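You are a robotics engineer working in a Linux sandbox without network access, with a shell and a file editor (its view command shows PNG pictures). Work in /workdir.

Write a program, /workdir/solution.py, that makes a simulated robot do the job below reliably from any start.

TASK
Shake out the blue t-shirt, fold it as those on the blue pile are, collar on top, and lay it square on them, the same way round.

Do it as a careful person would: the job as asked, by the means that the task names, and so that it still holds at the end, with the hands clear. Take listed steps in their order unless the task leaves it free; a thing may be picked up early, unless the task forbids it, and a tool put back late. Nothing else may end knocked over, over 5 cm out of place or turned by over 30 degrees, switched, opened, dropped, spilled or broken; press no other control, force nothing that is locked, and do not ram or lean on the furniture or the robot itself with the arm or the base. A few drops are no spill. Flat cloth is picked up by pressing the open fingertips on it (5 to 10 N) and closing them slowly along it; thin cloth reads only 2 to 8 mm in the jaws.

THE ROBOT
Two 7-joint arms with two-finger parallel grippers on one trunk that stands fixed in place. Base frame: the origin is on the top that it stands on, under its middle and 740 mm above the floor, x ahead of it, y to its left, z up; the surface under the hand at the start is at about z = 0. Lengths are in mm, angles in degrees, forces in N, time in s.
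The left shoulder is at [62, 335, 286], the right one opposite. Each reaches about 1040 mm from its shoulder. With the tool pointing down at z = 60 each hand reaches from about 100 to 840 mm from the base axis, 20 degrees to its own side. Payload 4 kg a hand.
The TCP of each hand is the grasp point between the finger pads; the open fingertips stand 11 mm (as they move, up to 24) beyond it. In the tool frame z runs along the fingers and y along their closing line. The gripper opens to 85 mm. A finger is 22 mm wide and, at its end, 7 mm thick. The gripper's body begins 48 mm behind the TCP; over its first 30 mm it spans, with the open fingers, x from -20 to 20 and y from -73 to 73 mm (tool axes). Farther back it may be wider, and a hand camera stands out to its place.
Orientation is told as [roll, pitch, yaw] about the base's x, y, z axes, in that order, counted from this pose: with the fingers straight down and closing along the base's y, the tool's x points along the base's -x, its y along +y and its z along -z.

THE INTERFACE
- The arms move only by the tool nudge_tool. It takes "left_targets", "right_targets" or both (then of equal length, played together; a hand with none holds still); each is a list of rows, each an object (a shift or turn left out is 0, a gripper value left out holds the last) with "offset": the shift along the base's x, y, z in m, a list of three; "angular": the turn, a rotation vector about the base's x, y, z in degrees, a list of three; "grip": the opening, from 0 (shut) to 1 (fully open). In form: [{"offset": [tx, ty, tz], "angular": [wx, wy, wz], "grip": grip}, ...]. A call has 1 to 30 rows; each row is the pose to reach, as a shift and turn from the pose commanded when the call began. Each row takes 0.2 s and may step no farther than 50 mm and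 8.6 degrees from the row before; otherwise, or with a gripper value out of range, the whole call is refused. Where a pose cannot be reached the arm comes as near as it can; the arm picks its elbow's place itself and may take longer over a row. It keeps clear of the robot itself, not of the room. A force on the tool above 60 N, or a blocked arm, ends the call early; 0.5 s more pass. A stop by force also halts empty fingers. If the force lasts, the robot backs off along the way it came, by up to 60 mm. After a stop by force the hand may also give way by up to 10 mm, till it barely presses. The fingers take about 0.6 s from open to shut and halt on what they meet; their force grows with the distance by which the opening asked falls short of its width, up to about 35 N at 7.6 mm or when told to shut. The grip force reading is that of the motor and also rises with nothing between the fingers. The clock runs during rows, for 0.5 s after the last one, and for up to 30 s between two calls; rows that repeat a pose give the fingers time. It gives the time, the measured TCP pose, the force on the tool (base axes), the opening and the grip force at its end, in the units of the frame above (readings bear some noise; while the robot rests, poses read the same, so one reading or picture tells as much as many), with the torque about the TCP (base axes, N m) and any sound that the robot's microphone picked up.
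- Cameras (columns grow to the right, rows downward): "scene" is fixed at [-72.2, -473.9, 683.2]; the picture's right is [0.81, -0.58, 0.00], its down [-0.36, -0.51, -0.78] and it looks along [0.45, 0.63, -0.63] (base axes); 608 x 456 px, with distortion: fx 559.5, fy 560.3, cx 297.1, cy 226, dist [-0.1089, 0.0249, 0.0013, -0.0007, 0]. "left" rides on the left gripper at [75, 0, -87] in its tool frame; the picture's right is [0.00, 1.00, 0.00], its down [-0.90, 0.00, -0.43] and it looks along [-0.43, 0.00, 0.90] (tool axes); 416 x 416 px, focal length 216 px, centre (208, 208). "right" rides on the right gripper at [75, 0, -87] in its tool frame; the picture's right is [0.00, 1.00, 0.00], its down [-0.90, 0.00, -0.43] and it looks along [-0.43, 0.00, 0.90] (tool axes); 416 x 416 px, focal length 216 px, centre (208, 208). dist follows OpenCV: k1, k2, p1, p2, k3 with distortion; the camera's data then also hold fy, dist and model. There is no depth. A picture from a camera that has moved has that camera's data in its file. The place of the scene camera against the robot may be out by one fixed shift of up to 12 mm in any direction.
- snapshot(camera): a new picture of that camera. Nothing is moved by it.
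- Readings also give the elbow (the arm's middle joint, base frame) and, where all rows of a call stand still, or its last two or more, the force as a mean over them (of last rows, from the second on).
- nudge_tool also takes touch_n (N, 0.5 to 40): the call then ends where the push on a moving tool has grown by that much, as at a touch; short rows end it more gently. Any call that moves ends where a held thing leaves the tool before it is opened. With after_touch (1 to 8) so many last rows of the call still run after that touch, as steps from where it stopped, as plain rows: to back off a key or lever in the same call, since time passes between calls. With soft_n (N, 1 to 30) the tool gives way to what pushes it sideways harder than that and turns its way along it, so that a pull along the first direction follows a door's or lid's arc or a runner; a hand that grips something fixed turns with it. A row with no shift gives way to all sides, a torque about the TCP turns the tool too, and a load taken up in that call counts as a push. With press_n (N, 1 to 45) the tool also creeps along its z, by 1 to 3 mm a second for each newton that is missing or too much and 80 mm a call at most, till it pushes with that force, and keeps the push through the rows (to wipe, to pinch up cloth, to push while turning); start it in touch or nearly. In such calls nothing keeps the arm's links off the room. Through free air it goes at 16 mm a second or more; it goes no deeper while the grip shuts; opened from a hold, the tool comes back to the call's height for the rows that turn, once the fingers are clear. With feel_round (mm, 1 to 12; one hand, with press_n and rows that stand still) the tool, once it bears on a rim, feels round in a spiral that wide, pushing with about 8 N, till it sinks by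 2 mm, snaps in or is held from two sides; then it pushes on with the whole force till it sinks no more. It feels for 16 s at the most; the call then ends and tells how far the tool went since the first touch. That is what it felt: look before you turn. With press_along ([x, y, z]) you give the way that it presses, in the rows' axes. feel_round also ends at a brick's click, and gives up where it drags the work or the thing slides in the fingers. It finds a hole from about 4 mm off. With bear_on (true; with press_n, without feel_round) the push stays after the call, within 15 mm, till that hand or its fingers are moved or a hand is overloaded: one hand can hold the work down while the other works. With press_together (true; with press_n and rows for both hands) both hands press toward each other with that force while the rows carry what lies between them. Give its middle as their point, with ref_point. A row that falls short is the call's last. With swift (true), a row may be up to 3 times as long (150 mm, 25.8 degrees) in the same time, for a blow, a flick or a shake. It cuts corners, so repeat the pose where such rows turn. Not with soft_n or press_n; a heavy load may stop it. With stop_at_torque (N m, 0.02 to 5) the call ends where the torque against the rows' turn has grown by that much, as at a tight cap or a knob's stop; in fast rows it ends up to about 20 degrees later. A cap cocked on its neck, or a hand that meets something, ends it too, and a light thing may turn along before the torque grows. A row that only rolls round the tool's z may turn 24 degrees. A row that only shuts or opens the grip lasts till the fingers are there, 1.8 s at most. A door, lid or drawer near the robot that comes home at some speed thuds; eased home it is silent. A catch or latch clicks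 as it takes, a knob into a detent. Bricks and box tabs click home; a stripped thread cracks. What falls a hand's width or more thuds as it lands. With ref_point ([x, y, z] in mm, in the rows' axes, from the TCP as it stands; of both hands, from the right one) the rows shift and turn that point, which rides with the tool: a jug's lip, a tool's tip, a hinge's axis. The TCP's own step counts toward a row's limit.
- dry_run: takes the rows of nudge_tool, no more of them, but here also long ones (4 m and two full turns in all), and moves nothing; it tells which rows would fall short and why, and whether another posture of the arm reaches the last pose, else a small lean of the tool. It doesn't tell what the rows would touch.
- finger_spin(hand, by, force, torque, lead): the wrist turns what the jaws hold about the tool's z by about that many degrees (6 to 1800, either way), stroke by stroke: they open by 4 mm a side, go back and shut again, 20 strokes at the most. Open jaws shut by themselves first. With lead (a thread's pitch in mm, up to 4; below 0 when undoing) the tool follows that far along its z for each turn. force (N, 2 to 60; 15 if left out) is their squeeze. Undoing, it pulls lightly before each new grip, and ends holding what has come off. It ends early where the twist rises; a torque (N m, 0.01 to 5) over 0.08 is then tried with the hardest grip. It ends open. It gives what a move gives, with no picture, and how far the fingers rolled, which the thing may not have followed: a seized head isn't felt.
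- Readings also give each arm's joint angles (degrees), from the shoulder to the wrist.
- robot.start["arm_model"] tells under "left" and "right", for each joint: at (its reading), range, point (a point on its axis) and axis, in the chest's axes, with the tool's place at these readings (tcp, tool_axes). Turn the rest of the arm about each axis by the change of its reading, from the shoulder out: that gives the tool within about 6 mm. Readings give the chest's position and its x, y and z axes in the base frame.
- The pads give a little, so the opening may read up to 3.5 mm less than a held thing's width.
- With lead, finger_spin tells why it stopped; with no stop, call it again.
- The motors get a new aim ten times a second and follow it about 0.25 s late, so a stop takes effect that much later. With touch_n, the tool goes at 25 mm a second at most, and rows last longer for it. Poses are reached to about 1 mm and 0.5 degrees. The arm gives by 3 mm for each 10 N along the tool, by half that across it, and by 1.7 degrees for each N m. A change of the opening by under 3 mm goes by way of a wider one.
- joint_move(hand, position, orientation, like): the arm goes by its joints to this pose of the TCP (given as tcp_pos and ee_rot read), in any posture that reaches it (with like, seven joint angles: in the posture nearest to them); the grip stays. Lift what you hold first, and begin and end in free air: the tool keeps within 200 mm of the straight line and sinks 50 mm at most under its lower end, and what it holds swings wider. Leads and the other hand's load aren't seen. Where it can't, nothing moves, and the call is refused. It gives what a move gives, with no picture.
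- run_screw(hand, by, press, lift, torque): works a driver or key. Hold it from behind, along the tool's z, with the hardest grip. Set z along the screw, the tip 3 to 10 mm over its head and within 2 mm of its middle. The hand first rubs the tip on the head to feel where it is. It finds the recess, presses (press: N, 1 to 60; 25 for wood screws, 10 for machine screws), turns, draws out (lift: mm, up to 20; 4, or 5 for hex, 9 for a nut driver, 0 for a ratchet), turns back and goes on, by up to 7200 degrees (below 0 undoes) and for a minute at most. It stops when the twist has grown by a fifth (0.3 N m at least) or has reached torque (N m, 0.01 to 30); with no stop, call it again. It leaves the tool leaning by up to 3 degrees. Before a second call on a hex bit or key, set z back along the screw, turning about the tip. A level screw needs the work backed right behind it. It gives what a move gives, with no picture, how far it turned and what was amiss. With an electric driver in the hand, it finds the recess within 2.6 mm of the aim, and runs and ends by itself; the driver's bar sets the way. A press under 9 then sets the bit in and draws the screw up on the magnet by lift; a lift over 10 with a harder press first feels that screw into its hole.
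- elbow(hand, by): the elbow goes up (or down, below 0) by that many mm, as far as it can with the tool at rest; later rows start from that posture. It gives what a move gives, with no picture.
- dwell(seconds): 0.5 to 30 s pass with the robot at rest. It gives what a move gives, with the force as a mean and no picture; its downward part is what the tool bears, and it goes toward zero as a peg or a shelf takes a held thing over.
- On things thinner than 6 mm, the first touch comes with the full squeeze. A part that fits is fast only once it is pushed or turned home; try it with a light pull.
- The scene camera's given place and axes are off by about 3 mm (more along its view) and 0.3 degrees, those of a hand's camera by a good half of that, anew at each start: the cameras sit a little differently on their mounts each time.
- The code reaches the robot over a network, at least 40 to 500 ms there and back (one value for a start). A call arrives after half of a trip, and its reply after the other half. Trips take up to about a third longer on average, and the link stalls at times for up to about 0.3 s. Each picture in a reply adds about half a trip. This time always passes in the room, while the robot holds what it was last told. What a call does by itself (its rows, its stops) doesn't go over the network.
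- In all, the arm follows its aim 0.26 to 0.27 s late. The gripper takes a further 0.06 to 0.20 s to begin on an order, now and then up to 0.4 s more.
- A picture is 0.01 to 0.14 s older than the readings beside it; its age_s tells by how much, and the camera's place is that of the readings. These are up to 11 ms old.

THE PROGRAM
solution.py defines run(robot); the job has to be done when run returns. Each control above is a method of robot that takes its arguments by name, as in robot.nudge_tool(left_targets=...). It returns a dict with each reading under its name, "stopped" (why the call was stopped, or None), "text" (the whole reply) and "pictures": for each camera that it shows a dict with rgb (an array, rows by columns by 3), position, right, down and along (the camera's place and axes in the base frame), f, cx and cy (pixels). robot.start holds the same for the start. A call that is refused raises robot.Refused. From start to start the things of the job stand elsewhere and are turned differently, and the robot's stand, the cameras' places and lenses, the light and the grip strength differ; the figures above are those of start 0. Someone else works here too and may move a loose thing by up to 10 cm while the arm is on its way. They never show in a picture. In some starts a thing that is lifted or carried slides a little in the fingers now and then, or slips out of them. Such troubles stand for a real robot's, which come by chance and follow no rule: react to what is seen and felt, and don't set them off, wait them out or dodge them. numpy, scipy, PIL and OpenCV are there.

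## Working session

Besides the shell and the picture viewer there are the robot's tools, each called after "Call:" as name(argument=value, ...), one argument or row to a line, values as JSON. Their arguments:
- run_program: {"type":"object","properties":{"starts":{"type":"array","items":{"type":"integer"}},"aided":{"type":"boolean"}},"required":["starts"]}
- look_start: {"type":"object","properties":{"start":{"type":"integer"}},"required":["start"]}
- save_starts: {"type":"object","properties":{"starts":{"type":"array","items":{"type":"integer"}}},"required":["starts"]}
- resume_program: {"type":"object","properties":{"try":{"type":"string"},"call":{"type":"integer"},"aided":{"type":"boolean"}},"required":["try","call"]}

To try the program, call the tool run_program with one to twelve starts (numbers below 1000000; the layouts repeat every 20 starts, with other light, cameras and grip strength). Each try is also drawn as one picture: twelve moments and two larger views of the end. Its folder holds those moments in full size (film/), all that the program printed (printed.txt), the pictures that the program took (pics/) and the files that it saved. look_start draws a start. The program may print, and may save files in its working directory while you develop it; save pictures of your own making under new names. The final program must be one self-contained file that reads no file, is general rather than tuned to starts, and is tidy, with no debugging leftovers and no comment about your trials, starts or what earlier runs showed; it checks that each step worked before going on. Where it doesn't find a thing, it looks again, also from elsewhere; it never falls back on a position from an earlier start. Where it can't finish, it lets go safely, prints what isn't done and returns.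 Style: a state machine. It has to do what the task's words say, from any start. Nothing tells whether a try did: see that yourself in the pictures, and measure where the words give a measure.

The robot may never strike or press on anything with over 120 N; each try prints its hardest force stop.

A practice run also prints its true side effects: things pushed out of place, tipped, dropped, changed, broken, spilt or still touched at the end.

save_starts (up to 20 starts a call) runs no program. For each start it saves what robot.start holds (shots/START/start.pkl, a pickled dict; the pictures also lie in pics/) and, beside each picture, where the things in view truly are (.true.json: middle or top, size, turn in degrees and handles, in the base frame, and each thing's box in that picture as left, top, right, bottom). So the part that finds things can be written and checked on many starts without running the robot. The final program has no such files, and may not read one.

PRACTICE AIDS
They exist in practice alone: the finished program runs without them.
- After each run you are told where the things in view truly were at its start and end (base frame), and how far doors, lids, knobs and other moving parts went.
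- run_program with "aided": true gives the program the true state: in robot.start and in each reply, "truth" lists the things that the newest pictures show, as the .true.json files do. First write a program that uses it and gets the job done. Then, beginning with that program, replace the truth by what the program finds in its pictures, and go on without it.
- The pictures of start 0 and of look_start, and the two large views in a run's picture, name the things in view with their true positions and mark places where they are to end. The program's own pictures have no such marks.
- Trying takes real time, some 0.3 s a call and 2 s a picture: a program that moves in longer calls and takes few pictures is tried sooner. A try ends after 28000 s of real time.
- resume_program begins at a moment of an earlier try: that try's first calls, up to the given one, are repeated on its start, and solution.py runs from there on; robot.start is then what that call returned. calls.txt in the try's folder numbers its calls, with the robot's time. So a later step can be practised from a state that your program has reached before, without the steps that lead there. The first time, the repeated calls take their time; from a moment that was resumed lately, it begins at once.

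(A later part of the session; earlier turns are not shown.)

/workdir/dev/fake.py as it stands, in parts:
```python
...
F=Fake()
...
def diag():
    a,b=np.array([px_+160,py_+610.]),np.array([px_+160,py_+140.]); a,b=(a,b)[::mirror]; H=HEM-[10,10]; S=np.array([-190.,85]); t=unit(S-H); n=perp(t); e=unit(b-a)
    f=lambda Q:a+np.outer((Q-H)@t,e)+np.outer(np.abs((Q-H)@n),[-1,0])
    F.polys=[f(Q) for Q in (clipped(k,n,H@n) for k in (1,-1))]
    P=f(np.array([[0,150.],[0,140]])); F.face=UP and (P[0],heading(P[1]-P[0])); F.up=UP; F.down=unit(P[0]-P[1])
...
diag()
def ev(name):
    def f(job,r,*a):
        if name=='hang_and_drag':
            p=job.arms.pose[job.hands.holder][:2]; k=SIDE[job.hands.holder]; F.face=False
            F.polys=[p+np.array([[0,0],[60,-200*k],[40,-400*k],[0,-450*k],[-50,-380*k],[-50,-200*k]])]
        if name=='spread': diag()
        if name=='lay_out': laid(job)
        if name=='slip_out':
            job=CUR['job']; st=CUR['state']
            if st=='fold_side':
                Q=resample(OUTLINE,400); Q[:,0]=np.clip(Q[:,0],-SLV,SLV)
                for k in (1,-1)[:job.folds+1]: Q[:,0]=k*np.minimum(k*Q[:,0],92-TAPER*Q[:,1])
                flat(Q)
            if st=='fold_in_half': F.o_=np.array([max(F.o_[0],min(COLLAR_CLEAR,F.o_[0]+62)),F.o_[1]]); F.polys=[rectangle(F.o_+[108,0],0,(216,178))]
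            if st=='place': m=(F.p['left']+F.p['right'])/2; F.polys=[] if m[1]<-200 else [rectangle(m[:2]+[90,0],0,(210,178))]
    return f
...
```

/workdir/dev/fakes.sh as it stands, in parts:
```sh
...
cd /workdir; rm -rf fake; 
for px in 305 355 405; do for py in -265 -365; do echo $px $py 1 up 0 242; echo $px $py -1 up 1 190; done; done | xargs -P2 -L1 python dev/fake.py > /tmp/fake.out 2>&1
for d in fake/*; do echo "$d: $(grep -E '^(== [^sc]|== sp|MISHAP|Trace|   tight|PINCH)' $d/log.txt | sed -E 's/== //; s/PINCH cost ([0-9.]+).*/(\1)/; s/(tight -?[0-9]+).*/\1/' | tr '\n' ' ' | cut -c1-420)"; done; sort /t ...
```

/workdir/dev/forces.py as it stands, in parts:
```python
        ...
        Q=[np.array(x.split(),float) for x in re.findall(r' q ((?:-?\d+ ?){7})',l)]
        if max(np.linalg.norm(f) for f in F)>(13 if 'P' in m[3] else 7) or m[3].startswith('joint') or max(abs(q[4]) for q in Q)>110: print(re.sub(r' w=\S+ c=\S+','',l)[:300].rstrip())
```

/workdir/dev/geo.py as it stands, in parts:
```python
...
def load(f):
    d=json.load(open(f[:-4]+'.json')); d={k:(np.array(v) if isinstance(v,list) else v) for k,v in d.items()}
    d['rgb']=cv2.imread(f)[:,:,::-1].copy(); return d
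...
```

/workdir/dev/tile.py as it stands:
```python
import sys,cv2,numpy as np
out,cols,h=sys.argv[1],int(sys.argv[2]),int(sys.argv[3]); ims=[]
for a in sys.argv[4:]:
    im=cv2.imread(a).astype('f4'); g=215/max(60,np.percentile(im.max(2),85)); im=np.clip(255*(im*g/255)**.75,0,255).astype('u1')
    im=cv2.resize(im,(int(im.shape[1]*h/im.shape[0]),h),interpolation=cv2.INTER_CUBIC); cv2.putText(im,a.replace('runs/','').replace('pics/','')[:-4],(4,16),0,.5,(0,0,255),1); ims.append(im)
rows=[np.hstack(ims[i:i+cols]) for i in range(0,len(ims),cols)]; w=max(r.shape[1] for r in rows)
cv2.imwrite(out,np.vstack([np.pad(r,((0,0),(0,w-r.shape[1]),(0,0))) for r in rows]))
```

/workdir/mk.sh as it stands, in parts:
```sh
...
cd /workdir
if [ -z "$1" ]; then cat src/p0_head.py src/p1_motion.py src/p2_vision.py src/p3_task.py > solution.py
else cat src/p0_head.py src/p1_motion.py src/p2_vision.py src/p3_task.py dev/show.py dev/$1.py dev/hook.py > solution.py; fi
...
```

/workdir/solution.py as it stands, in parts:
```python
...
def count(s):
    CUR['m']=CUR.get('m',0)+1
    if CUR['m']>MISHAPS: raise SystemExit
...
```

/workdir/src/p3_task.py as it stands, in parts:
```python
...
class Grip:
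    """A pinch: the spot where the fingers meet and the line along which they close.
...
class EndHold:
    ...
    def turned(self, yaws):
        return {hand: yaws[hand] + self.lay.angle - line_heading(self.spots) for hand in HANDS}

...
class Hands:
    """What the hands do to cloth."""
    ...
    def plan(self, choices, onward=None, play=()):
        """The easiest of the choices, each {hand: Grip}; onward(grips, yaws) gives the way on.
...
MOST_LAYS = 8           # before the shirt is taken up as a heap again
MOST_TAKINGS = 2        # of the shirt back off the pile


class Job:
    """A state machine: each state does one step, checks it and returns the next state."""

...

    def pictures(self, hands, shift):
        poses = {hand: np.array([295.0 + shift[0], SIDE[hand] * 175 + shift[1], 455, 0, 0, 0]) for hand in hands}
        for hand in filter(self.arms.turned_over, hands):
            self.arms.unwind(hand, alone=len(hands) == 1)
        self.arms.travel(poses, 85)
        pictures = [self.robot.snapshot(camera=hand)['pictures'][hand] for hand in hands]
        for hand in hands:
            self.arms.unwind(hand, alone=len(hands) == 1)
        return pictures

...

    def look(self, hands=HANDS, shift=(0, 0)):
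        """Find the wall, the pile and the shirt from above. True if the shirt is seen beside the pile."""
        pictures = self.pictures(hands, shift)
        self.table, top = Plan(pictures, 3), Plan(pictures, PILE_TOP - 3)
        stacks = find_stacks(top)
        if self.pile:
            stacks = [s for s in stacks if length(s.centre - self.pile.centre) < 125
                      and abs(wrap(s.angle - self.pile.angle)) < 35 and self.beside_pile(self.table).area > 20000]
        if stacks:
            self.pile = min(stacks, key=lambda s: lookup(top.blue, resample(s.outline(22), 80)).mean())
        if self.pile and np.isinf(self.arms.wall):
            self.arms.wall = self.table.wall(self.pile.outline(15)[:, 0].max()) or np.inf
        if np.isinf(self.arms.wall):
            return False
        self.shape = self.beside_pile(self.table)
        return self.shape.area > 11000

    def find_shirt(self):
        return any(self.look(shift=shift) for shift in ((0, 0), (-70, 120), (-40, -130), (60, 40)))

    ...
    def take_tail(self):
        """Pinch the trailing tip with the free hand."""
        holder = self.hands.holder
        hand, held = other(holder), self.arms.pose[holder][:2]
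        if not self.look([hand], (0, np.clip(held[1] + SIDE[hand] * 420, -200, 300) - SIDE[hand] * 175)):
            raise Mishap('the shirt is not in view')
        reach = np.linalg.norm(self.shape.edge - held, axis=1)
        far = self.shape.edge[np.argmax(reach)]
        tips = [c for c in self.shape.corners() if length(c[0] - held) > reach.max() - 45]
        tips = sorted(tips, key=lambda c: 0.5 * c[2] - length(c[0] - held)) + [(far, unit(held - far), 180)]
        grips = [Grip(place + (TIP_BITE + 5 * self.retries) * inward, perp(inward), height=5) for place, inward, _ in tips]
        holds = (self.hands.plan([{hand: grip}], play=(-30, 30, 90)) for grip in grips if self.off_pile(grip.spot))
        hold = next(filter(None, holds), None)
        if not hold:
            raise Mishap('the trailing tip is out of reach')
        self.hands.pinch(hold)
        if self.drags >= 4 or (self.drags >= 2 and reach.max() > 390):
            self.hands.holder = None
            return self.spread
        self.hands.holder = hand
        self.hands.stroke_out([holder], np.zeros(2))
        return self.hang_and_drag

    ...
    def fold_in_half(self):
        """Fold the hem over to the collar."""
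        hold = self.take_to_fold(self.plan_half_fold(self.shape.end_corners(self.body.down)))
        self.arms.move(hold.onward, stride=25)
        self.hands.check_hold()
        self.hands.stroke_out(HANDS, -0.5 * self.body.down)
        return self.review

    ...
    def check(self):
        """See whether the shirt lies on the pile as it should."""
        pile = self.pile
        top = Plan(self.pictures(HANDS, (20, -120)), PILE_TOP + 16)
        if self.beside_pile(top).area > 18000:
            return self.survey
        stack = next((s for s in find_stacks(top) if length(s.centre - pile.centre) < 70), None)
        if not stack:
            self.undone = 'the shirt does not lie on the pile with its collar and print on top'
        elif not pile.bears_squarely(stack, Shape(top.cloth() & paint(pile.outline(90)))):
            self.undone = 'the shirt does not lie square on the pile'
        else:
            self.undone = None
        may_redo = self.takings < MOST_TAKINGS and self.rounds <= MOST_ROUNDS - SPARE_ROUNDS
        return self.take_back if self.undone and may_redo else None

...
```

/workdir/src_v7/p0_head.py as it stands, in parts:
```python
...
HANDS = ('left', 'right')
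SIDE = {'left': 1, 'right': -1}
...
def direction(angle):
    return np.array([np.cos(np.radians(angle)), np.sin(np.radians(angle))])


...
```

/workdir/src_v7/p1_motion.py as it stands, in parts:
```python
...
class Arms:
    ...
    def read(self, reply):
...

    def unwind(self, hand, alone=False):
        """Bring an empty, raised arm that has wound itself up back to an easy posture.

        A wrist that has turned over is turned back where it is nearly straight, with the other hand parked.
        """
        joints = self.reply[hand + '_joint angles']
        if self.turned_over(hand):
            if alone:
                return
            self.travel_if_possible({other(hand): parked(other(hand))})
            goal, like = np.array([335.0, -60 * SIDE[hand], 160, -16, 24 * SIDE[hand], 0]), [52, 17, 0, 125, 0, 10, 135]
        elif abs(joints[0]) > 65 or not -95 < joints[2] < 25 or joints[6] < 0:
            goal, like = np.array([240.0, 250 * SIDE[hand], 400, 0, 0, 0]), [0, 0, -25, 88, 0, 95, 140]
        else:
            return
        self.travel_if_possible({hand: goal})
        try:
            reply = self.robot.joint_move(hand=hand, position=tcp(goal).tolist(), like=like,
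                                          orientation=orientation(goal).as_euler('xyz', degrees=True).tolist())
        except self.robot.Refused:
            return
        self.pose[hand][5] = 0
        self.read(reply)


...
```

```bash
cd /workdir; cat > dev/halfq.py <<'E'
import re,glob,sys,numpy as np
for d in sorted(sum((glob.glob(f'runs/{r}_*') for r in sys.argv[2:]),[])):
    rows=[]
    for l in open(d+'/log.txt'):
        m=re.match(r'(\d+) \[(\w+)\] (\w+)',l)
        if m: rows.append((m[2],m[3],[list(map(int,x.split())) for x in re.findall(r' q ((?:-?\d+ ?){7})',l)],re.findall(r'o=([-\d.]+)',l)))
    for i,r in enumerate(rows):
        if r[0]==sys.argv[1] and rows[i-1][0]!=r[0]:
            j=next((k for k in range(i,len(rows)) if 'P' in rows[k][1]),None)
            if j is None: continue
            e=next((k for k in range(j,len(rows)) if rows[k][0]!=r[0]),len(rows))-2
            f=lambda q:' '.join(f'{v:4d}' for v in q[:3])+'/'+' '.join(f'{v:4d}' for v in q[4:6])
            print(d[5:],'\tL',f(rows[i-1][2][0])[:14],'>',f(rows[j][2][0]),'>',f(rows[e][2][0]),'| R',f(rows[i-1][2][1])[:14],'>',f(rows[j][2][1]),'>',f(rows[e][2][1]),rows[j][3])
E
python dev/halfq.py fold_in_half 016 017 018; echo;  python dev/halfq.py place 017 018
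```

```text
016_start60 	L  -33   -3  -61 >    3   44  -19/ -25   11 >   32   36    9/  -8   48 | R   16   -3  -15 >   24   43   -3/ -53   15 >   43   38   23/ -31   49 ['3.3', '3.2']
016_start60 	L  -12   -2  -42 >   16   42   -5/ -26   21 >   49   30  -25/   9   17 | R   16   -2  -16 >   26   44    2/ -55   20 >   60   28   -5/ -18   22 ['2.6', '3.8']
016_start62 	L  -48   -8  -67 >   10   45   -6/ -11   35 >   29   -7  -15/   3   92 | R   19   -3  -13 >   46   52   23/ -38   47 >   14   -4  -23/ -10   89 ['3.6', '6.4']
016_start64 	L  -40   -5  -64 >   17   46   -5/ -11   35 >  -22   -7  -52/  -8   94 | R   -4   -3  -35 >   31   48    8/ -25   40 >   56   -7    8/   1   89 ['3.1', '4.0']
016_start65 	L  -14   -3  -43 >   23   46    3/ -20   38 >   19   -3  -13/  -1  105 | R   43   -4    8 >   50   53   40/ -55   53 >   85  -24   33/  13  101 ['3.4', '3.5']
016_start69 	L    6   -3  -24 >    0   44   -5/-121   31 >   -8   49 -130/-145 -118 | R   48   -4   13 >   50   44   23/ -78   26 >   23    1  -16/ -11   93 ['6.4', '4.3']
016_start79 	L    3   -3  -27 >   -1   44   -6/-125   30 >   -9   47 -130/-145 -118 | R   38   -3    5 >   43   46   17/-130   33 >   27    0  -11/ -10   94 ['3.7', '4.8']
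017_start81 	L  -29   -4  -56 >   14   46   -2/ -15   36 >   24   34  -26/   0   25 | R   19  -16   -3 >   41   52   15/ -30   46 >   69   30   -7/   6   11 ['3.6', '3.1']
017_start83 	L  -17   -3  -45 >   23   46    0/ -18   37 >   22   36  -29/ -16   17 | R   36   -3    3 >   48   52   36/ -52   50 >   89   30   20/ -25   22 ['4.9', '3.7']
017_start87 	L   13   -3  -18 >   -6   42  -28/ -55   -3 >   42   31   -5/ -25   27 | R   33   -3    0 >   40   43    6/ -65   14 >   75   30    4/ -30   10 ['3.5', '6.3']
017_start90 	L  -21   -3  -48 >    6   43  -16/ -31   11 >   43   31  -22/   8   20 | R   33   -3    0 >   34   43   12/ -68   24 >   51   30  -12/ -37   12 ['4.0', '2.8']
017_start93 	L   -7   -3  -37 >    4   38  -13/ -24   10 >   23   34  -25/  -1   25 | R   60   -4   24 >   65   51   44/ -72   43 >   83   30   14/ -50   13 ['4.5', '2.5']
018_start100 	L  -32   -4  -57 >    3   43  -18/ -25   11 >   24   37  -32/   5   26 | R   13   -3  -18 >   35   44    8/ -40   27 >   48   32  -18/ -17   11 ['2.5', '3.2']
018_start102 	L  -33   -4  -59 >   11   45   -4/ -14   36 >   17   40  -24/  -6   33 | R    8   -3  -22 >   43   53   17/ -32   47 >   54   34  -16/ -16   16 ['3.0', '3.3']
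018_start104 	L  -20   -3  -48 >   21   46    0/ -18   37 >   43   30  -19/   2   19 | R   13   -3  -19 >   38   50   17/ -34   43 >   50   32  -18/ -18   12 ['5.2', '6.4']
018_start105 	L   15  -16   -5 >   24   45    8/ -39   32 >   45   29  -12/  -7   19 | R   38   -3    4 >   48   54   37/ -52   52 >   58   31   -5/ -44   16 ['3.4', '6.8']
018_start108 	L  -24   -4  -50 >   16   46   -5/ -21   29 >   38   30  -23/   9   19 | R   -3   -2  -34 >   32   48    9/ -27   38 >   65   28   -6/  -2    6 ['4.0', '5.9']
018_start109 	L  -44   -7  -64 > -122  -77  -93/ -99   94 > -122  -77  -93/ -99   94 | R   22   -2  -11 >   45   44   12/ -43   24 >   45   44   12/ -43   24 ['3.4', '6.2']
018_start111 	L  -45   -6  -67 >   18   46   -5/ -11   35 >   45   30  -18/   2   19 | R   44   -3   10 >   52   56   43/ -57   57 >   77   28    5/ -51    7 ['3.3', '3.7']
018_start112 	L  -28   -3  -56 >    8   44   -7/ -20   28 >   22   34  -24/  -1   25 | R   18  -16   -4 >   40   52   15/ -30   46 >   52   34  -17/ -13   16 ['4.1', '4.5']
018_start114 	L   -1   -2  -31 >   27   47    8/ -26   40 >   43   29  -17/  -1   20 | R   28   -4   -5 >   44   51   28/ -45   47 >   52   31  -12/ -33   13 ['3.3', '3.1']
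018_start115 	L  -18   -2  -47 >   -8   42  -27/ -32   -2 >   29   32  -16/ -12   26 | R   38   -3    5 >   54   46   23/ -54   30 >   37   37  -30/ -38    1 ['3.2', '3.7']
018_start116 	L  -33   -5  -58 >   13   45   -4/ -12   35 >   22   34  -28/   3   24 | R   20   -3  -12 >   46   53   24/ -40   48 >   58   33  -12/ -24   16 ['3.3', '3.2']
018_start119 	L  -18   -2  -47 >   -8   42  -26/ -31    3 >   24   38  -18/ -14   34 | R   28   -3   -5 >   37   43    0/ -59   14 >   58   33  -10/ -25   17 ['3.0', '3.8']

017_start81 	L   10   -3  -22 >   11   41  -16/  -8   36 >   78   42    7/  24   30 | R   37   -3    4 >   42   46   16/ -67   51 >    6   26   37/ -52   44 ['6.6', '6.5']
017_start83 	L   10   -2  -22 >   18   43  -18/  -8   37 >   68   49   -3/   9   29 | R   17  -16   -4 >   18   45   -8/ -51   37 >  -39   26    8/ -45   36 ['7.9', '5.8']
017_start87 	L   41   -3    7 >   26   39   12/ -45   40 >   88   40   13/  -1   32 | R   18  -16   -4 >   31   45   -7/ -40   39 >   17   37   53/ -38   57 ['6.4', '7.7']
017_start90 	L   22   -3  -10 >   18   40   -8/ -28   35 >   80   46    9/   1   39 | R   54   -4   19 >   51   46   33/ -66   58 >    3   32   57/ -51   52 ['6.1', '6.6']
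017_start93 	L   10   -2  -22 >    3   40  -17/ -19   30 >   71   41  -13/  29   36 | R   18  -16   -3 >   32   45   -6/ -40   39 >   -2   30   28/ -28   49 ['7.2', '8.5']
018_start100 	L   -8   -3  -38 >    4   44  -26/  -6   32 >   67   46  -13/  25   41 | R   35   -3    1 >   37   42   11/ -58   44 >    1   29   51/ -49   49 ['7.4', '7.0']
018_start102 	L    0   -2  -30 >   -1   42  -21/ -10   32 >   61   43  -11/  23   36 | R   30   -3   -3 >   42   45    8/ -53   45 >    7   29   40/ -53   46 ['8.0', '7.2']
018_start104 	L   29   -3   -4 >   20   40   -4/ -30   38 >   80   48   10/  17   23 | R   37   -3    4 >   39   43   13/ -59   45 >    0   27   39/ -40   40 ['7.2', '8.6']
018_start105 	L   38   -3    5 >   33   41    9/ -28   45 >   73   44   10/ -15   22 | R   17  -16   -4 >   22   43   -9/ -44   33 >   -5   23   22/ -34   33 ['7.3', '8.1']
018_start108 	L   19   -3  -12 >   18   42   -9/ -22   40 >   74   48   10/  -2   41 | R   51   -4   16 >   49   46   32/ -67   57 >    8   36   55/ -54   57 ['8.5', '8.3']
018_start109 	L   21   -2  -12 >   13   40   -5/ -26   38 >   75   40   -5/  20   33 | R   21   -3  -11 >   35   44    0/ -50   39 >   20   40   57/ -41   61 ['6.6', '6.6']
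018_start111 	L   30   -3   -3 >   23   41   -1/ -32   40 >   70   44    6/  -8   23 | R   17  -16   -4 >   22   43   -9/ -42   34 >  -14   27   21/ -40   43 ['7.5', '7.8']
018_start112 	L   12   -3  -20 >    5   41  -14/ -16   36 >   65   43   -2/  12   35 | R   25   -3   -7 >   38   44    5/ -53   41 >    6   28   38/ -52   46 ['8.1', '8.0']
018_start114 	L   27   -2   -6 >   23   41   -1/ -29   41 >   86   49   20/  -3   22 | R   51   -4   16 >   50   45   30/ -68   55 >   11   32   57/ -49   48 ['7.2', '7.8']
018_start115 	L   23   -3   -9 >   18   39   -3/ -20   38 >   74   40   -5/  20   34 | R   30   -3   -3 >   38   46    8/ -64   46 >   17   37   51/ -39   57 ['8.5', '6.7']
018_start116 	L    9   -2  -22 >    5   41  -17/ -14   35 >   71   43   -3/  35   33 | R   41   -3    7 >   49   45   20/ -63   50 >   10   30   44/ -53   48 ['6.4', '6.3']
018_start119 	L   14   -3  -18 >    6   40  -12/ -20   33 >   77   39   -1/  15   33 | R   41   -3    7 >   50   45   20/ -62   50 >   32   37   61/ -38   56 ['7.9', '7.5']
```

```bash
cd /workdir; python dev/big.py /tmp/b.png 4 018_start115:{2,3,4,5,6,7,8,9,10,11,12,15} 018_start119:{4,5,8,9} 018_start112:{4,6,9,13}
```

```text
(no output)
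```

View /tmp/b.png

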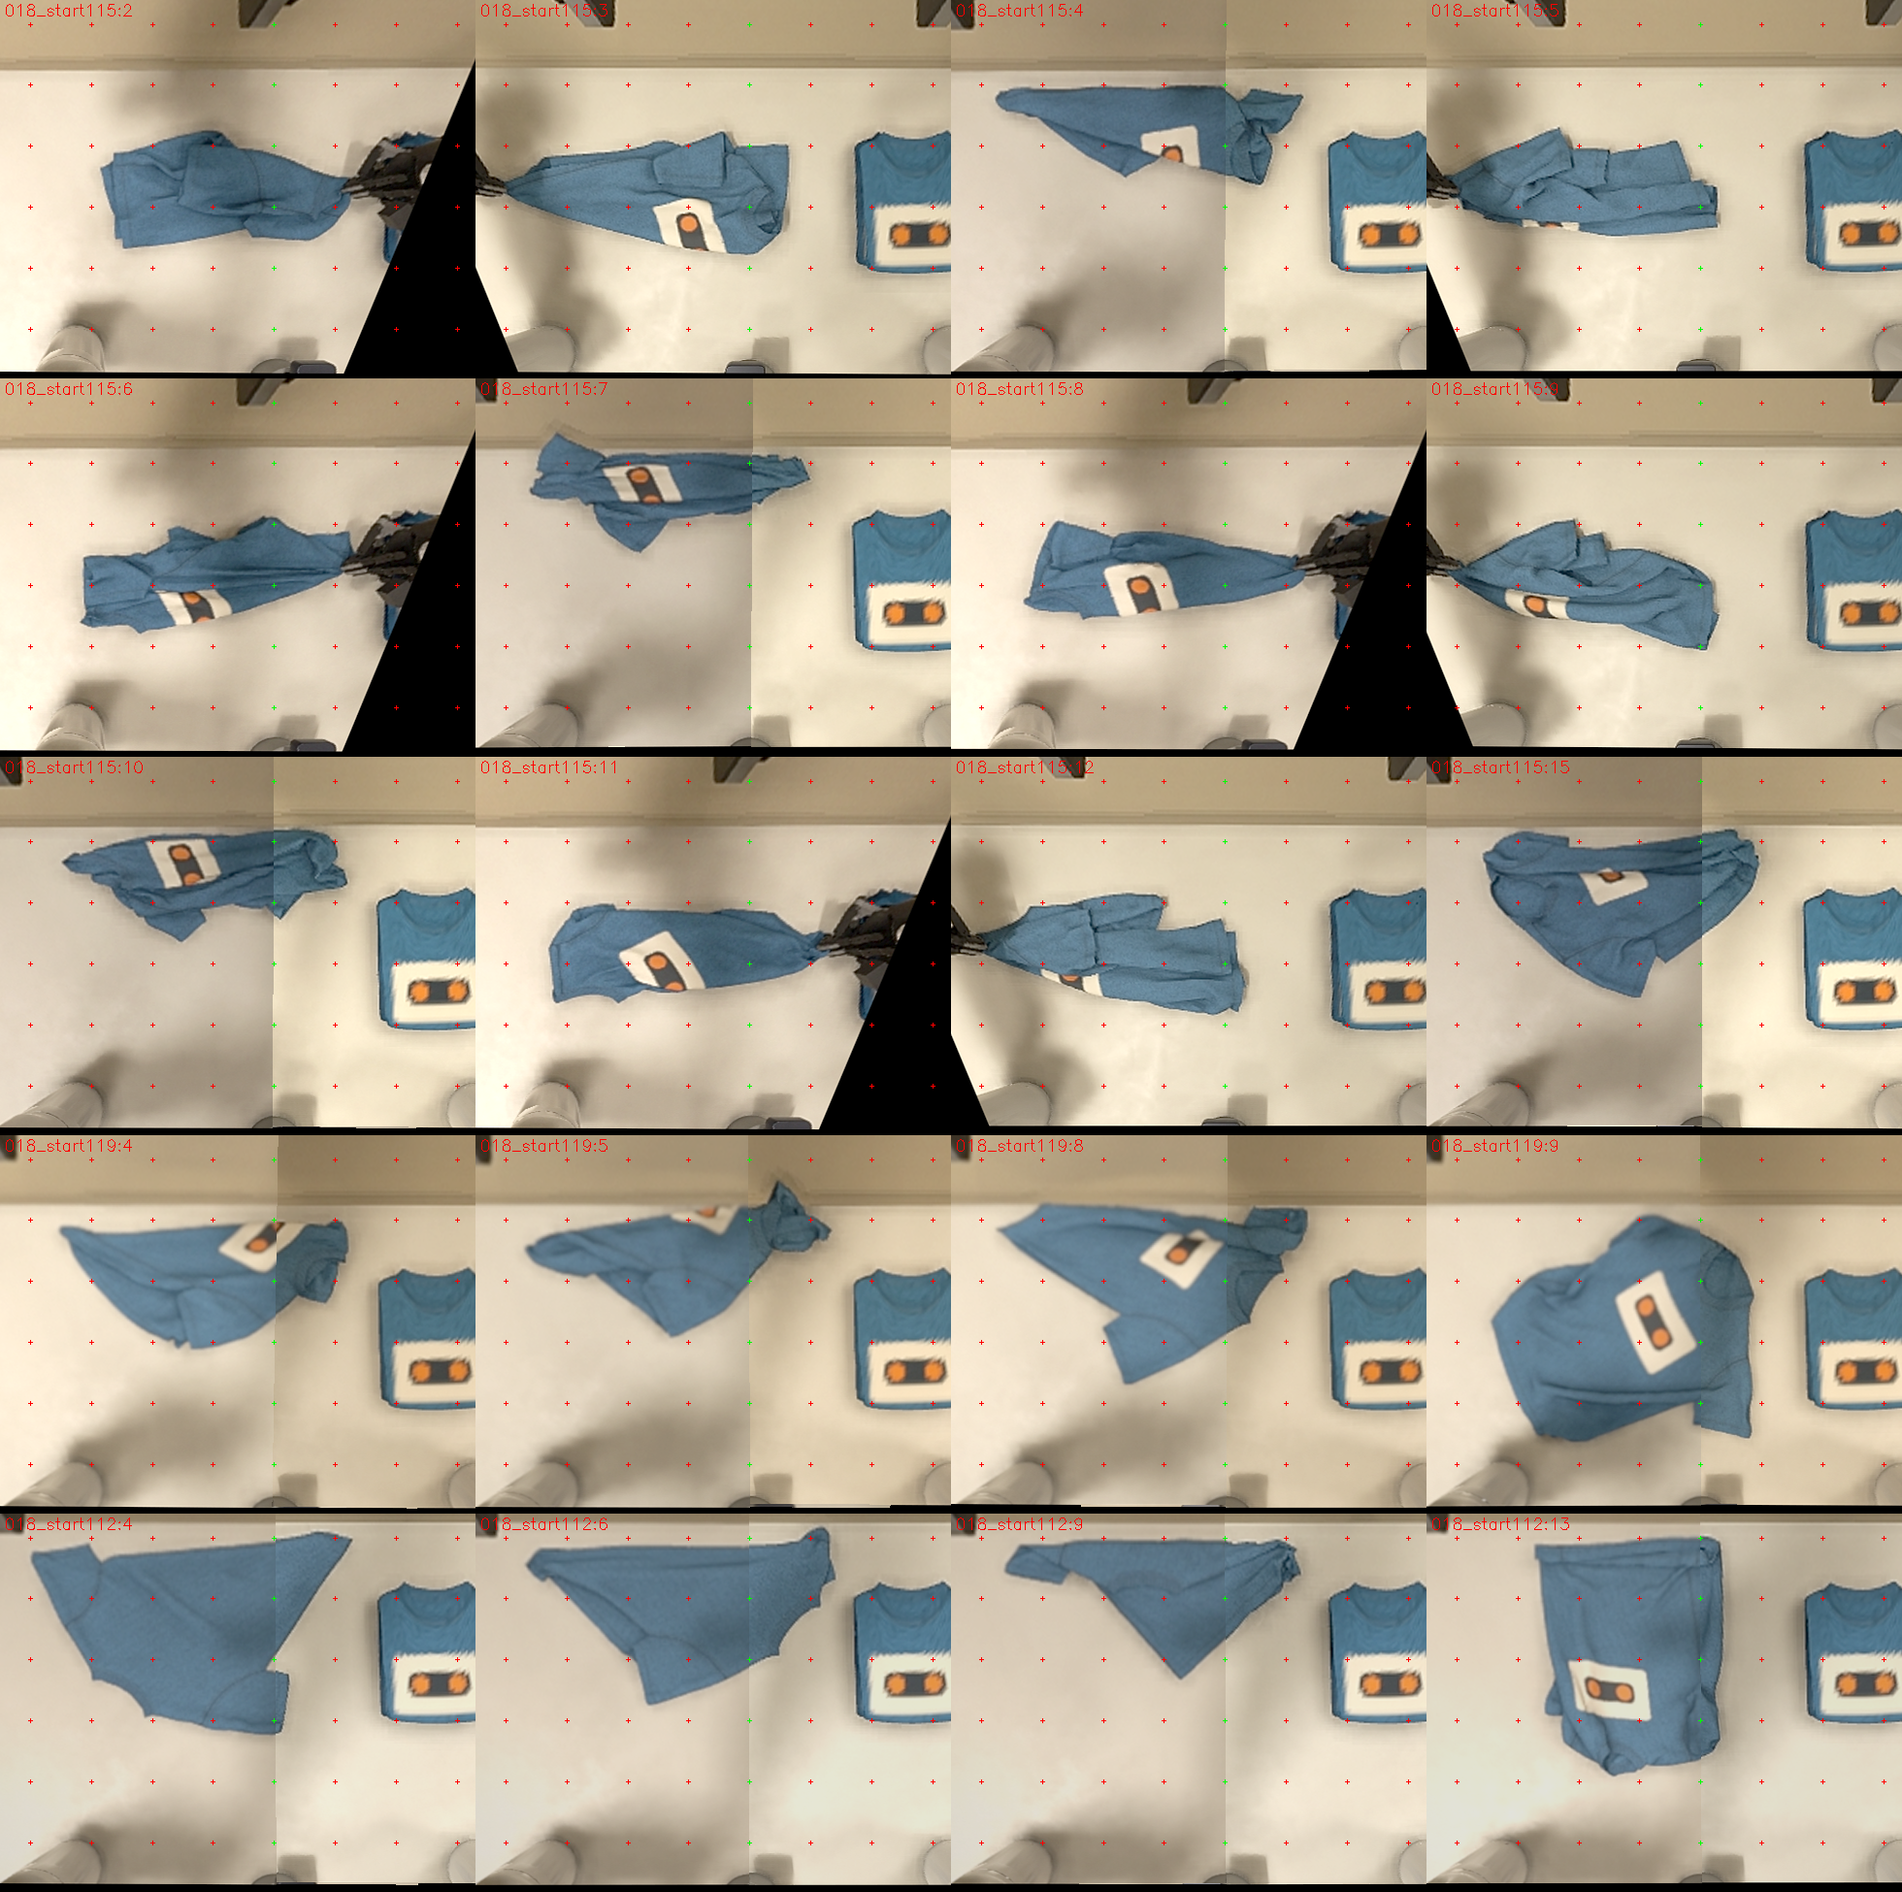

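```bash
cd /workdir; grep -B9 -A2 'MISHAP' runs/018_start112/log.txt runs/018_start115/log.txt runs/017_start86/log.txt -h | grep -v MATCH | sed -E 's/ w=\S+ c=\S+//; s/ q( -?[0-9]+){7}//g' | cut -c1-200; cat > dev/opens.py <<'E'
import re,glob,sys,collections
D=collections.defaultdict(list)
for d in sorted(sum((glob.glob(f'runs/{r}_*') for r in sys.argv[1:]),[])):
    for l in open(d+'/log.txt'):
        m=re.match(r'(\d+) \[(\w+)\] (\w+)P ',l)
        if m: D[m[2]]+=[float(o) for o in re.findall(r'o=([-\d.]+)',l) if float(o)<24]
for k,v in D.items(): v.sort(); print(k,len(v),v[:6],v[len(v)//2],v[-4:])
E
python dev/opens.py 017 018
```

```text
== lay_out shoulders 90
PINCH cost 13.4 {'left': [447.0, 324.0, 4.0, 4.0, 6.0, 55.0], 'right': [309.0, 127.0, 4.0, -0.0, 0.0, -125.0]}
34 [lay_out] nudge21 t=100.2 | L 450 326 32 r 0 7 55 F 0 -1 0 o=29.8 | R 312 128 33 r 0 0 -125 F 0 -1 0 o=29.8
35 [lay_out] nudge11P t=103.1 | L 462 317 27 r 0 7 55 F -1 0 7 o=6.0 | R 324 122 26 r -0 0 -125 F -2 0 7 o=3.4
36 [lay_out] nudge14 t=106.8 | L 416 208 425 r 0 10 90 F -0 -0 1 o=6.0 | R 417 -29 424 r 0 -0 -91 F 0 0 0 o=3.4
37 [lay_out] nudge2T t=108.5 | L 416 222 426 r -0 10 90 F -1 0 -0 o=0.0 | R 416 -40 426 r 0 -0 -90 F 0 -0 -0 o=3.4 STOP stopped in row 2 (left hand): the force on the tool changed by as much as was as
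MISHAP in check_hold the left hand has no cloth
== recover
38 [recover] nudge1 t=109.4 | L 416 222 426 r -0 10 90 F 1 -0 0 o=0.0 | R 416 -40 426 r 0 0 -90 F -0 0 -1 o=3.4
--
== lay_out shoulders 90
PINCH cost 16.2 {'left': [387.0, 36.0, 4.0, -11.0, 9.0, 140.0], 'right': [568.0, -121.0, 4.0, -11.0, 9.0, -40.0]}
59 [lay_out] nudge24 t=167.2 | L 385 38 31 r -0 14 139 F -1 0 -1 o=30.7 | R 566 -120 33 r -0 -14 -40 F 0 0 0 o=30.4
60 [lay_out] nudge11P t=170.1 | L 396 48 28 r 0 14 139 F -2 -1 6 o=3.2 | R 576 -108 30 r 0 -14 -40 F -1 -0 6 o=6.2
61 [lay_out] nudge14 t=173.7 | L 416 210 426 r -0 10 91 F -0 -0 0 o=3.2 | R 414 -26 425 r 0 -0 -89 F -0 1 -1 o=5.1
62 [lay_out] nudge2T t=175.5 | L 416 228 426 r 0 10 90 F -0 0 0 o=3.2 | R 418 -46 428 r -0 0 -90 F -0 -0 -1 o=0.0 STOP stopped in row 2 (right hand): the held thing left the tool; the commanded pose i
MISHAP in lay_out stopped in row 2 (right hand): the held thing left the tool; the commanded pose is now the measured one
== recover
63 [recover] nudge1 t=176.4 | L 416 228 426 r 0 10 90 F -0 -0 -1 o=3.2 | R 418 -46 428 r -0 0 -90 F 0 0 -0 o=0.0
--
== take_tail
104 [take_tail] nudge12 t=324.9 | L 325 394 36 r -8 7 45 F -0 1 -1 o=3.2 | R 296 -28 478 r 0 -0 0 F 0 -0 0 o=84.5
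LOOK 12 call 105 wall 526.0 pile (array([ 303., -261.]), 1.3) area 51144.0
PINCH cost 0.4 {'right': [237.0, 0.0, 5.0, 0.0, 0.0, 35.0]}
106 [take_tail] nudge11 t=329.3 | L 325 394 36 r -8 7 45 F -0 -1 1 o=3.2 | R 238 0 31 r 0 0 35 F 0 0 0 o=30.4
107 [take_tail] nudge11P t=332.2 | L 325 394 36 r -8 7 45 F 0 1 1 o=3.2 | R 242 -4 28 r 0 0 36 F 0 2 6 o=4.5
== spread
108 [spread] nudge14 t=335.9 | L 276 323 464 r -5 8 57 F -0 -1 1 o=3.2 | R 276 -76 461 r -0 0 -10 F -1 2 0 o=4.1
109 [spread] nudge5T t=337.8 | L 276 341 464 r -4 5 57 F -0 0 -0 o=0.0 | R 275 -96 461 r -0 0 -10 F 1 -1 -1 o=4.1 STOP stopped in row 3 (left hand): the force on the tool changed by as much as was ask
MISHAP in check_hold the left hand has no cloth
== recover
110 [recover] nudge1 t=338.8 | L 276 341 464 r -3 5 57 F 0 -0 -1 o=0.0 | R 276 -95 461 r -0 0 -10 F -1 0 -1 o=4.1
--
LOOK 7 call 68 wall 624.0 pile (array([ 402., -263.]), 1.6) area 105988.0
== choose
== lay_out shoulders 90
PINCH cost 20.0 {'left': [197.0, 217.0, 4.0, 1.0, -21.0, 93.0], 'right': [210.0, -23.0, 4.0, 0.0, -7.0, -87.0]}
69 [lay_out] nudge17 t=204.3 | L 198 209 30 r 0 -21 92 F -1 0 0 o=30.5 | R 208 -26 31 r -0 7 -87 F 0 0 -0 o=30.3
70 [lay_out] nudge11P t=207.4 | L 212 210 29 r -0 -21 92 F -2 -0 7 o=1.5 | R 223 -26 27 r -0 7 -87 F -2 0 8 o=4.7
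71 [lay_out] nudge14 t=209.0 | L 214 209 99 r 6 -15 92 F -1 1 0 o=0.2 | R 222 -22 100 r 6 9 -87 F -0 1 1 o=4.7 STOP stopped in row 4 (left hand): the held thing left the tool; the commanded pose is no
MISHAP in lay_out stopped in row 4 (left hand): the held thing left the tool; the commanded pose is now the measured one
== recover
72 [recover] nudge1 t=210.2 | L 214 209 100 r 5 -15 92 F 0 1 -0 o=0.2 | R 222 -23 99 r 6 9 -87 F -1 0 -1 o=4.7
pick_up 28 [2.2, 2.4, 2.4, 2.4, 2.7, 2.9] 4.7 [7.2, 7.4, 7.6, 7.6]
take_tail 122 [1.3, 1.4, 1.4, 1.5, 1.5, 1.8] 3.3 [6.4, 6.5, 6.9, 8.0]
lay_out 114 [1.5, 1.7, 1.9, 2.0, 2.0, 2.1] 3.9 [5.7, 5.9, 6.0, 6.2]
fold_side 72 [2.2, 2.2, 2.3, 2.5, 2.6, 2.8] 4.2 [6.0, 6.0, 6.0, 6.1]
fold_in_half 34 [2.5, 2.5, 2.8, 3.0, 3.0, 3.1] 3.6 [6.2, 6.3, 6.4, 6.8]
place 34 [5.8, 6.1, 6.3, 6.4, 6.4, 6.5] 7.4 [8.5, 8.5, 8.5, 8.6]
take_corners 20 [1.8, 2.4, 2.4, 2.6, 2.7, 2.9] 3.8 [5.2, 5.2, 6.4, 6.4]
```

```bash
cd /workdir; cat > dev/reach.py <<'E'
exec(''.join(open(f'src/{f}.py').read() for f in ('p0_head','p1_motion','p2_vision','p3_task')))
class R:
    start={**{h+'_tcp_pos':np.array([300.,SIDE[h]*175,478]) for h in HANDS},**{h+'_ee_rot':[0,0,0] for h in HANDS}}
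H=Hands(R); H.arms.wall=525
for x in range(140,-101,-30):
    o=''
    for y in range(440,-441,-40):
        hs=[H.plan([{h:Grip(np.array([x,y*1.]),direction(a),height=8,jaws=42)}],play=(-45,45,90)) for h in HANDS for a in (0,90)]
        hs=[h for h in hs if h]; o+=f'{min(h.cost for h in hs):4.0f}' if hs else '   .'
    print(f'{x:5d}',o)
print('     ',''.join(f'{y//10:4d}' for y in range(440,-441,-40)))
E
python dev/reach.py; python dev/tile.py /tmp/a.png 4 416 $(ls runs/018_start109/pics/*.png | grep -v scene | sed -n 3,6p); grep -h "blue t-shirt middle" /dev/null; for k in $(seq 0 19); do f=$(ls shots/$k/pics/*scene*.true.json 2>/dev/null | head -1); [ -n "$f" ] && python -c "
import json,sys
d=json.load(open('$f')); d=d if isinstance(d,list) else d.get('things',d)
print($k,[(t.get('middle')) for t in d if t['name']=='blue t-shirt'],end='; ')"; done
```

```text
  140    3   5   6   2   2   1   0   0   0   0   1   1   1   0   0   0   0   1   1   2   4   5   3
  110    4   6  12  14   8   3   0   0   0   0   2   2   2   0   0   0   0   1   6  17  12   6   4
   80    5   7   .   .  12   7   1   1   0   3   5   5   5   4   0   1   1   5  12   .   .   7   5
   50    8  10   .   .   .   7   3   1   1   6   9  11   9   6   2   1   2   7  64   .   .  10   8
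   20   10  14  76   .  44   8   4   2   2   7  20   .  20   7   3   2   2   7  44   .   .  14  11
  -10   17  19  75  63  56   9   4   3   3  10   .   .   .  10   5   3   3   8  62  59  75  19  17
  -40   23  25  28  60  55  12   5   4   4  40  69   .  82  43   6   4   4  12  61  60  28  25  23
  -70   30  32  34  35  21  20   6   5   5  36  61 101  66  43  10   5   6  13  21  35  34  32  30
 -100   40  41  43  43  41  39   7   7   6  39  54  70  54  39   9   7   7  39  41  43  43  41  40
        44  40  36  32  28  24  20  16  12   8   4   0  -4  -8 -12 -16 -20 -24 -28 -32 -36 -40 -44
0 [None]; 1 [None]; 2 [None]; 3 [None]; 4 [None]; 5 [None]; 6 [None]; 7 [None]; 8 [None]; 9 [None]; 10 [None]; 11 [None]; 12 [None]; 13 [None]; 14 [None]; 15 [None]; 16 [None]; 17 [None]; 18 [None]; 19 [None]; 
```

View /tmp/a.png

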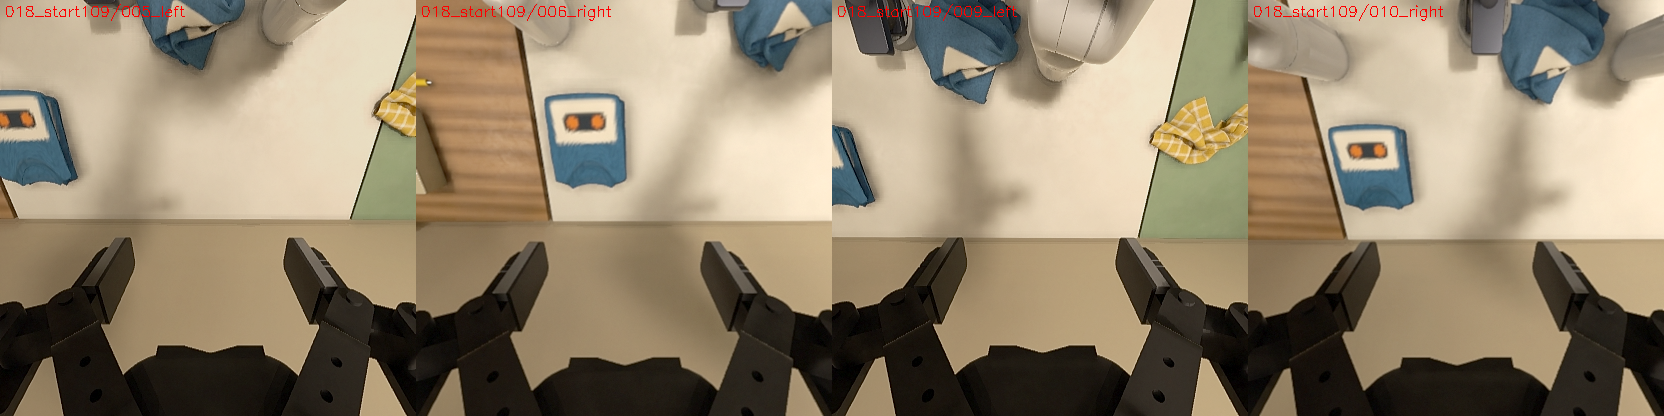

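```bash
cd /workdir; python - <<'E'
def rep(a,b):
    global s
    assert s.count(a)==1,(a,s.count(a)); s=s.replace(a,b)
p='src/p3_task.py'; s=open(p).read()
rep("""    def pictures(self, hands, shift):
        poses = {hand: np.array([295.0 + shift[0], SIDE[hand] * 175 + shift[1], 455, 0, 0, 0]) for hand in hands}
""","""    def pictures(self, hands, view):
        ahead, left, lean = view
        poses = {hand: np.array([295.0 + ahead, SIDE[hand] * 175 + left, 455, lean, 0, 0]) for hand in hands}
""")
rep("def look(self, hands=HANDS, shift=(0, 0)):","def look(self, hands, view):")
rep("pictures = self.pictures(hands, shift)","pictures = self.pictures(hands, view)")
rep("return any(self.look(shift=shift) for shift in ((0, 0), (-70, 120), (-40, -130), (60, 40)))","return any(self.look(HANDS, view) for view in VIEWS)")
rep("(0, np.clip(held[1] + SIDE[hand] * 420, -200, 300) - SIDE[hand] * 175)):","(0, np.clip(held[1] + SIDE[hand] * 420, -200, 300) - SIDE[hand] * 175, 0)):")
rep("self.pictures(HANDS, (20, -120))","self.pictures(HANDS, (20, -120, 0))")
rep("""MOST_TAKINGS = 2        # of the shirt back off the pile
""","""MOST_TAKINGS = 2        # of the shirt back off the pile

# Where the hands look from, in turn: their shift in x and y, and their lean.
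VIEWS = ((0, 0, 0), (-70, 120, 0), (-20, 0, 20), (-40, -130, 0), (60, 40, 0))
""")
rep("""        \"\"\"Fold the hem over to the collar.\"\"\"
""","""        \"\"\"Fold the hem over to the collar.\"\"\"
        for hand in HANDS:
            self.arms.unwind(hand, swivel=54)
""")
open(p,'w').write(s)
p='src/p1_motion.py'; s=open(p).read()
rep("def unwind(self, hand, alone=False):","def unwind(self, hand, alone=False, swivel=95):")
rep("not -95 < joints[2] < 25","not -swivel < joints[2] < 25")
rep("""        A wrist that has turned over is turned back""","""        swivel is how far its upper arm may have turned.
        A wrist that has turned over is turned back""")
open(p,'w').write(s)
s=open('dev/fake.py').read()
rep("diag()\ndef ev(name):","diag()\nif len(sys.argv)>7: F.polys=[np.array([[-70,-60],[20,-80],[75,40],[-60,80]])+eval(sys.argv[7])]; F.face=False\ndef ev(name):")
open('dev/fake.py','w').write(s)
E
./mk.sh v5; dev/fakes.sh | cut -c1-170; for xy in "[-50,140]" "[20,210]" "[120,-100]" "[300,150]"; do python dev/fake.py 305 -265 1 up 5 242 $xy; grep -E "^(LOOK|==|PINCH|MISH|Trace|   tight)" fake/f305_265_1_up_start5/log.txt | head -9 | cut -c1-120 | tr '\n' '|'; echo; done; ./mk.sh; python -m pyflakes solution.py 2>&1 | head; awk 'length>120{print FILENAME": "FNR": "length}' solution.py; grep -n '#' solution.py
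```

```text
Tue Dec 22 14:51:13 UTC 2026
fake/f305_265_-1_up_start1: prepare lay_out shoulders 0 (3.5) lay_out hem 90 (12.5) fold_side (12.7) review fold_side (13.1) review fold_in_half (169.2) review place (61.
fake/f305_265_1_up_start0: prepare lay_out shoulders 180 (9.9) lay_out hem 90 (20.7) fold_side (13.8) review fold_side (15.9) review fold_in_half (169.2) review place (61
fake/f305_365_-1_up_start1: prepare lay_out shoulders 0 (3.9) lay_out hem 90 (12.5) fold_side (11.8) review fold_side (10.8) review fold_in_half (168.5) review place (53.
fake/f305_365_1_up_start0: prepare lay_out shoulders 180 (6.1) lay_out hem 90 (14.7) fold_side (13.7) review fold_side (14.0) review fold_in_half (168.3) review place (53
fake/f355_265_-1_up_start1: prepare lay_out shoulders 0 (4.5) lay_out hem 90 (6.5) fold_side (6.1) review fold_side (5.7) review fold_in_half (135.7) review place (58.6) 
fake/f355_265_1_up_start0: prepare lay_out shoulders 180 (11.2) lay_out hem 90 (12.5) fold_side (5.9) review fold_side (7.8) review fold_in_half (135.6) review place (59.
fake/f355_365_-1_up_start1: prepare lay_out shoulders 0 (4.7) lay_out hem 90 (5.6) fold_side (5.9) review fold_side (5.9) review fold_in_half (133.9) review place (54.7) 
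fake/f355_365_1_up_start0: prepare lay_out shoulders 180 (7.2) lay_out hem 90 (8.5) fold_side (6.5) review fold_side (6.5) review fold_in_half (133.8) review place (54.6)
fake/f405_265_-1_up_start1: prepare lay_out shoulders 0 (5.1) lay_out hem 90 (4.9) fold_side (5.1) review fold_side (4.6) review fold_in_half (128.7) review place (59.5) 
fake/f405_265_1_up_start0: prepare lay_out shoulders 180 (12.1) lay_out hem 90 (10.1) fold_side (5.0) review fold_side (5.8) review fold_in_half (128.7) review place (59.
fake/f405_365_-1_up_start1: prepare lay_out shoulders 0 (5.4) lay_out hem 90 (4.8) fold_side (5.3) review fold_side (4.8) review fold_in_half (126.4) review place (54.8) 
fake/f405_365_1_up_start0: prepare lay_out shoulders 180 (7.3) lay_out hem 90 (7.4) fold_side (5.4) review fold_side (5.1) review fold_in_half (126.5) review place (54.8)
     12 The folded shirt lies square on the pile.
The folded shirt lies square on the pile.
== prepare|== survey|LOOK 1 call 3 wall 520.0 pile (array([ 305., -264.]), 1.1) area 0.0|LOOK 2 call 6 wall 520.0 pile (array([ 305., -264.]), 1.1) area 4856.0|LOOK 3 call 9 wall 520.0 pile (array([ 305., -264.]), 1.1) area 16008.0|== choose|== pick_up|PINCH cost 3.1 {'right': [10.0, 165.0, 8.0, 26.0, 11.0, 23.0]}|== hang_and_drag|
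The folded shirt lies square on the pile.
== prepare|== survey|LOOK 1 call 3 wall 520.0 pile (array([ 305., -264.]), 1.1) area 4860.0|LOOK 2 call 6 wall 520.0 pile (array([ 305., -264.]), 1.1) area 14784.0|== choose|== pick_up|PINCH cost 6.3 {'right': [80.0, 235.0, 8.0, 32.0, -13.0, -22.0]}|== hang_and_drag|== take_tail|
The folded shirt lies square on the pile.
== prepare|== survey|LOOK 1 call 3 wall 520.0 pile (array([ 305., -264.]), 1.1) area 15992.0|== choose|== pick_up|PINCH cost 0.1 {'left': [181.0, -74.0, 8.0, 0.0, 0.0, 27.0]}|== hang_and_drag|== take_tail|LOOK 2 call 10 wall 520.0 pile (array([ 305., -264.]), 1.2) area 33812.0|
The folded shirt lies square on the pile.
== prepare|== survey|LOOK 1 call 3 wall 520.0 pile (array([ 305., -264.]), 1.1) area 16008.0|== choose|== pick_up|PINCH cost 0.1 {'left': [360.0, 175.0, 8.0, 0.0, 0.0, 23.0]}|== hang_and_drag|== take_tail|LOOK 2 call 10 wall 520.0 pile (array([ 305., -264.]), 1.2) area 33812.0|
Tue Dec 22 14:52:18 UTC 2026
python3.13: No module named pyflakes
solution.py: 1021: 123
solution.py: 1061: 123
solution.py: 1223: 122
solution.py: 1260: 123
45:# ---------------------------------------------------------------- moving
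46:# A pose is [x, y, z of the fingertips, lean toward x, lean toward y, yaw].
52:# Balls (x, y, z, radius) that cover a hand, in its tool frame, and the robot's middle pole.
300:# ---------------------------------------------------------------- seeing
307:# The part of a hand camera's picture that the open fingers leave free.
312:# The flat shirt: u across from its middle, v down from the tips of the collar.
315:SIDE_FOLD = 89.0        # u of the side folds at the collar's end
316:TAPER = 0.028           # how they run inward toward the hem
317:HALF_FOLD = 214.0       # v of the fold across
321:PRINT_SHIFT = 14.0      # toward the collar, on a shirt whose fold is not pressed flat
599:# ---------------------------------------------------------------- planning
602:SHOULDER = 120.0        # from the shirt's middle to where a shoulder is held
603:COLLAR_CLEAR = 115.0    # the least x of the collar at which the hands have room over it
604:FOLD_ORDER = (1, -1)    # of the two sides
605:BITE = 26.0             # from the cloth's edge to the inner finger
606:TIP_BITE = 18.0         # from a corner of the cloth to the middle of the fingers
607:JAWS = 30.0             # the opening with which a pinch begins
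608:DRAG = 30.0             # how far the free end is drawn over the table in laying out
873:# ---------------------------------------------------------------- the job
875:MOST_ROUNDS = 44        # of looking at the unfolded shirt and working on it
876:SPARE_ROUNDS = 16       # that must be left for the shirt to be taken back off the pile
877:MOST_LAYS = 8           # before the shirt is taken up as a heap again
878:MOST_TAKINGS = 2        # of the shirt back off the pile
880:# Where the hands look from, in turn: their shift in x and y, and their lean.
893:        self.held = None            # what the shirt was last laid down by: 'corners', 'hem' or 'shoulders'
894:        self.down = None            # the way from its collar to its hem that this should have given
895:        self.folds = None           # how many folds are made, once the folding has begun
910:    # -------- looking
955:    # -------- choosing the next step
1015:    # -------- from a heap to a spread shirt
1117:    # -------- laying it out flat
1160:    # -------- folding
1241:    # -------- onto the pile
```

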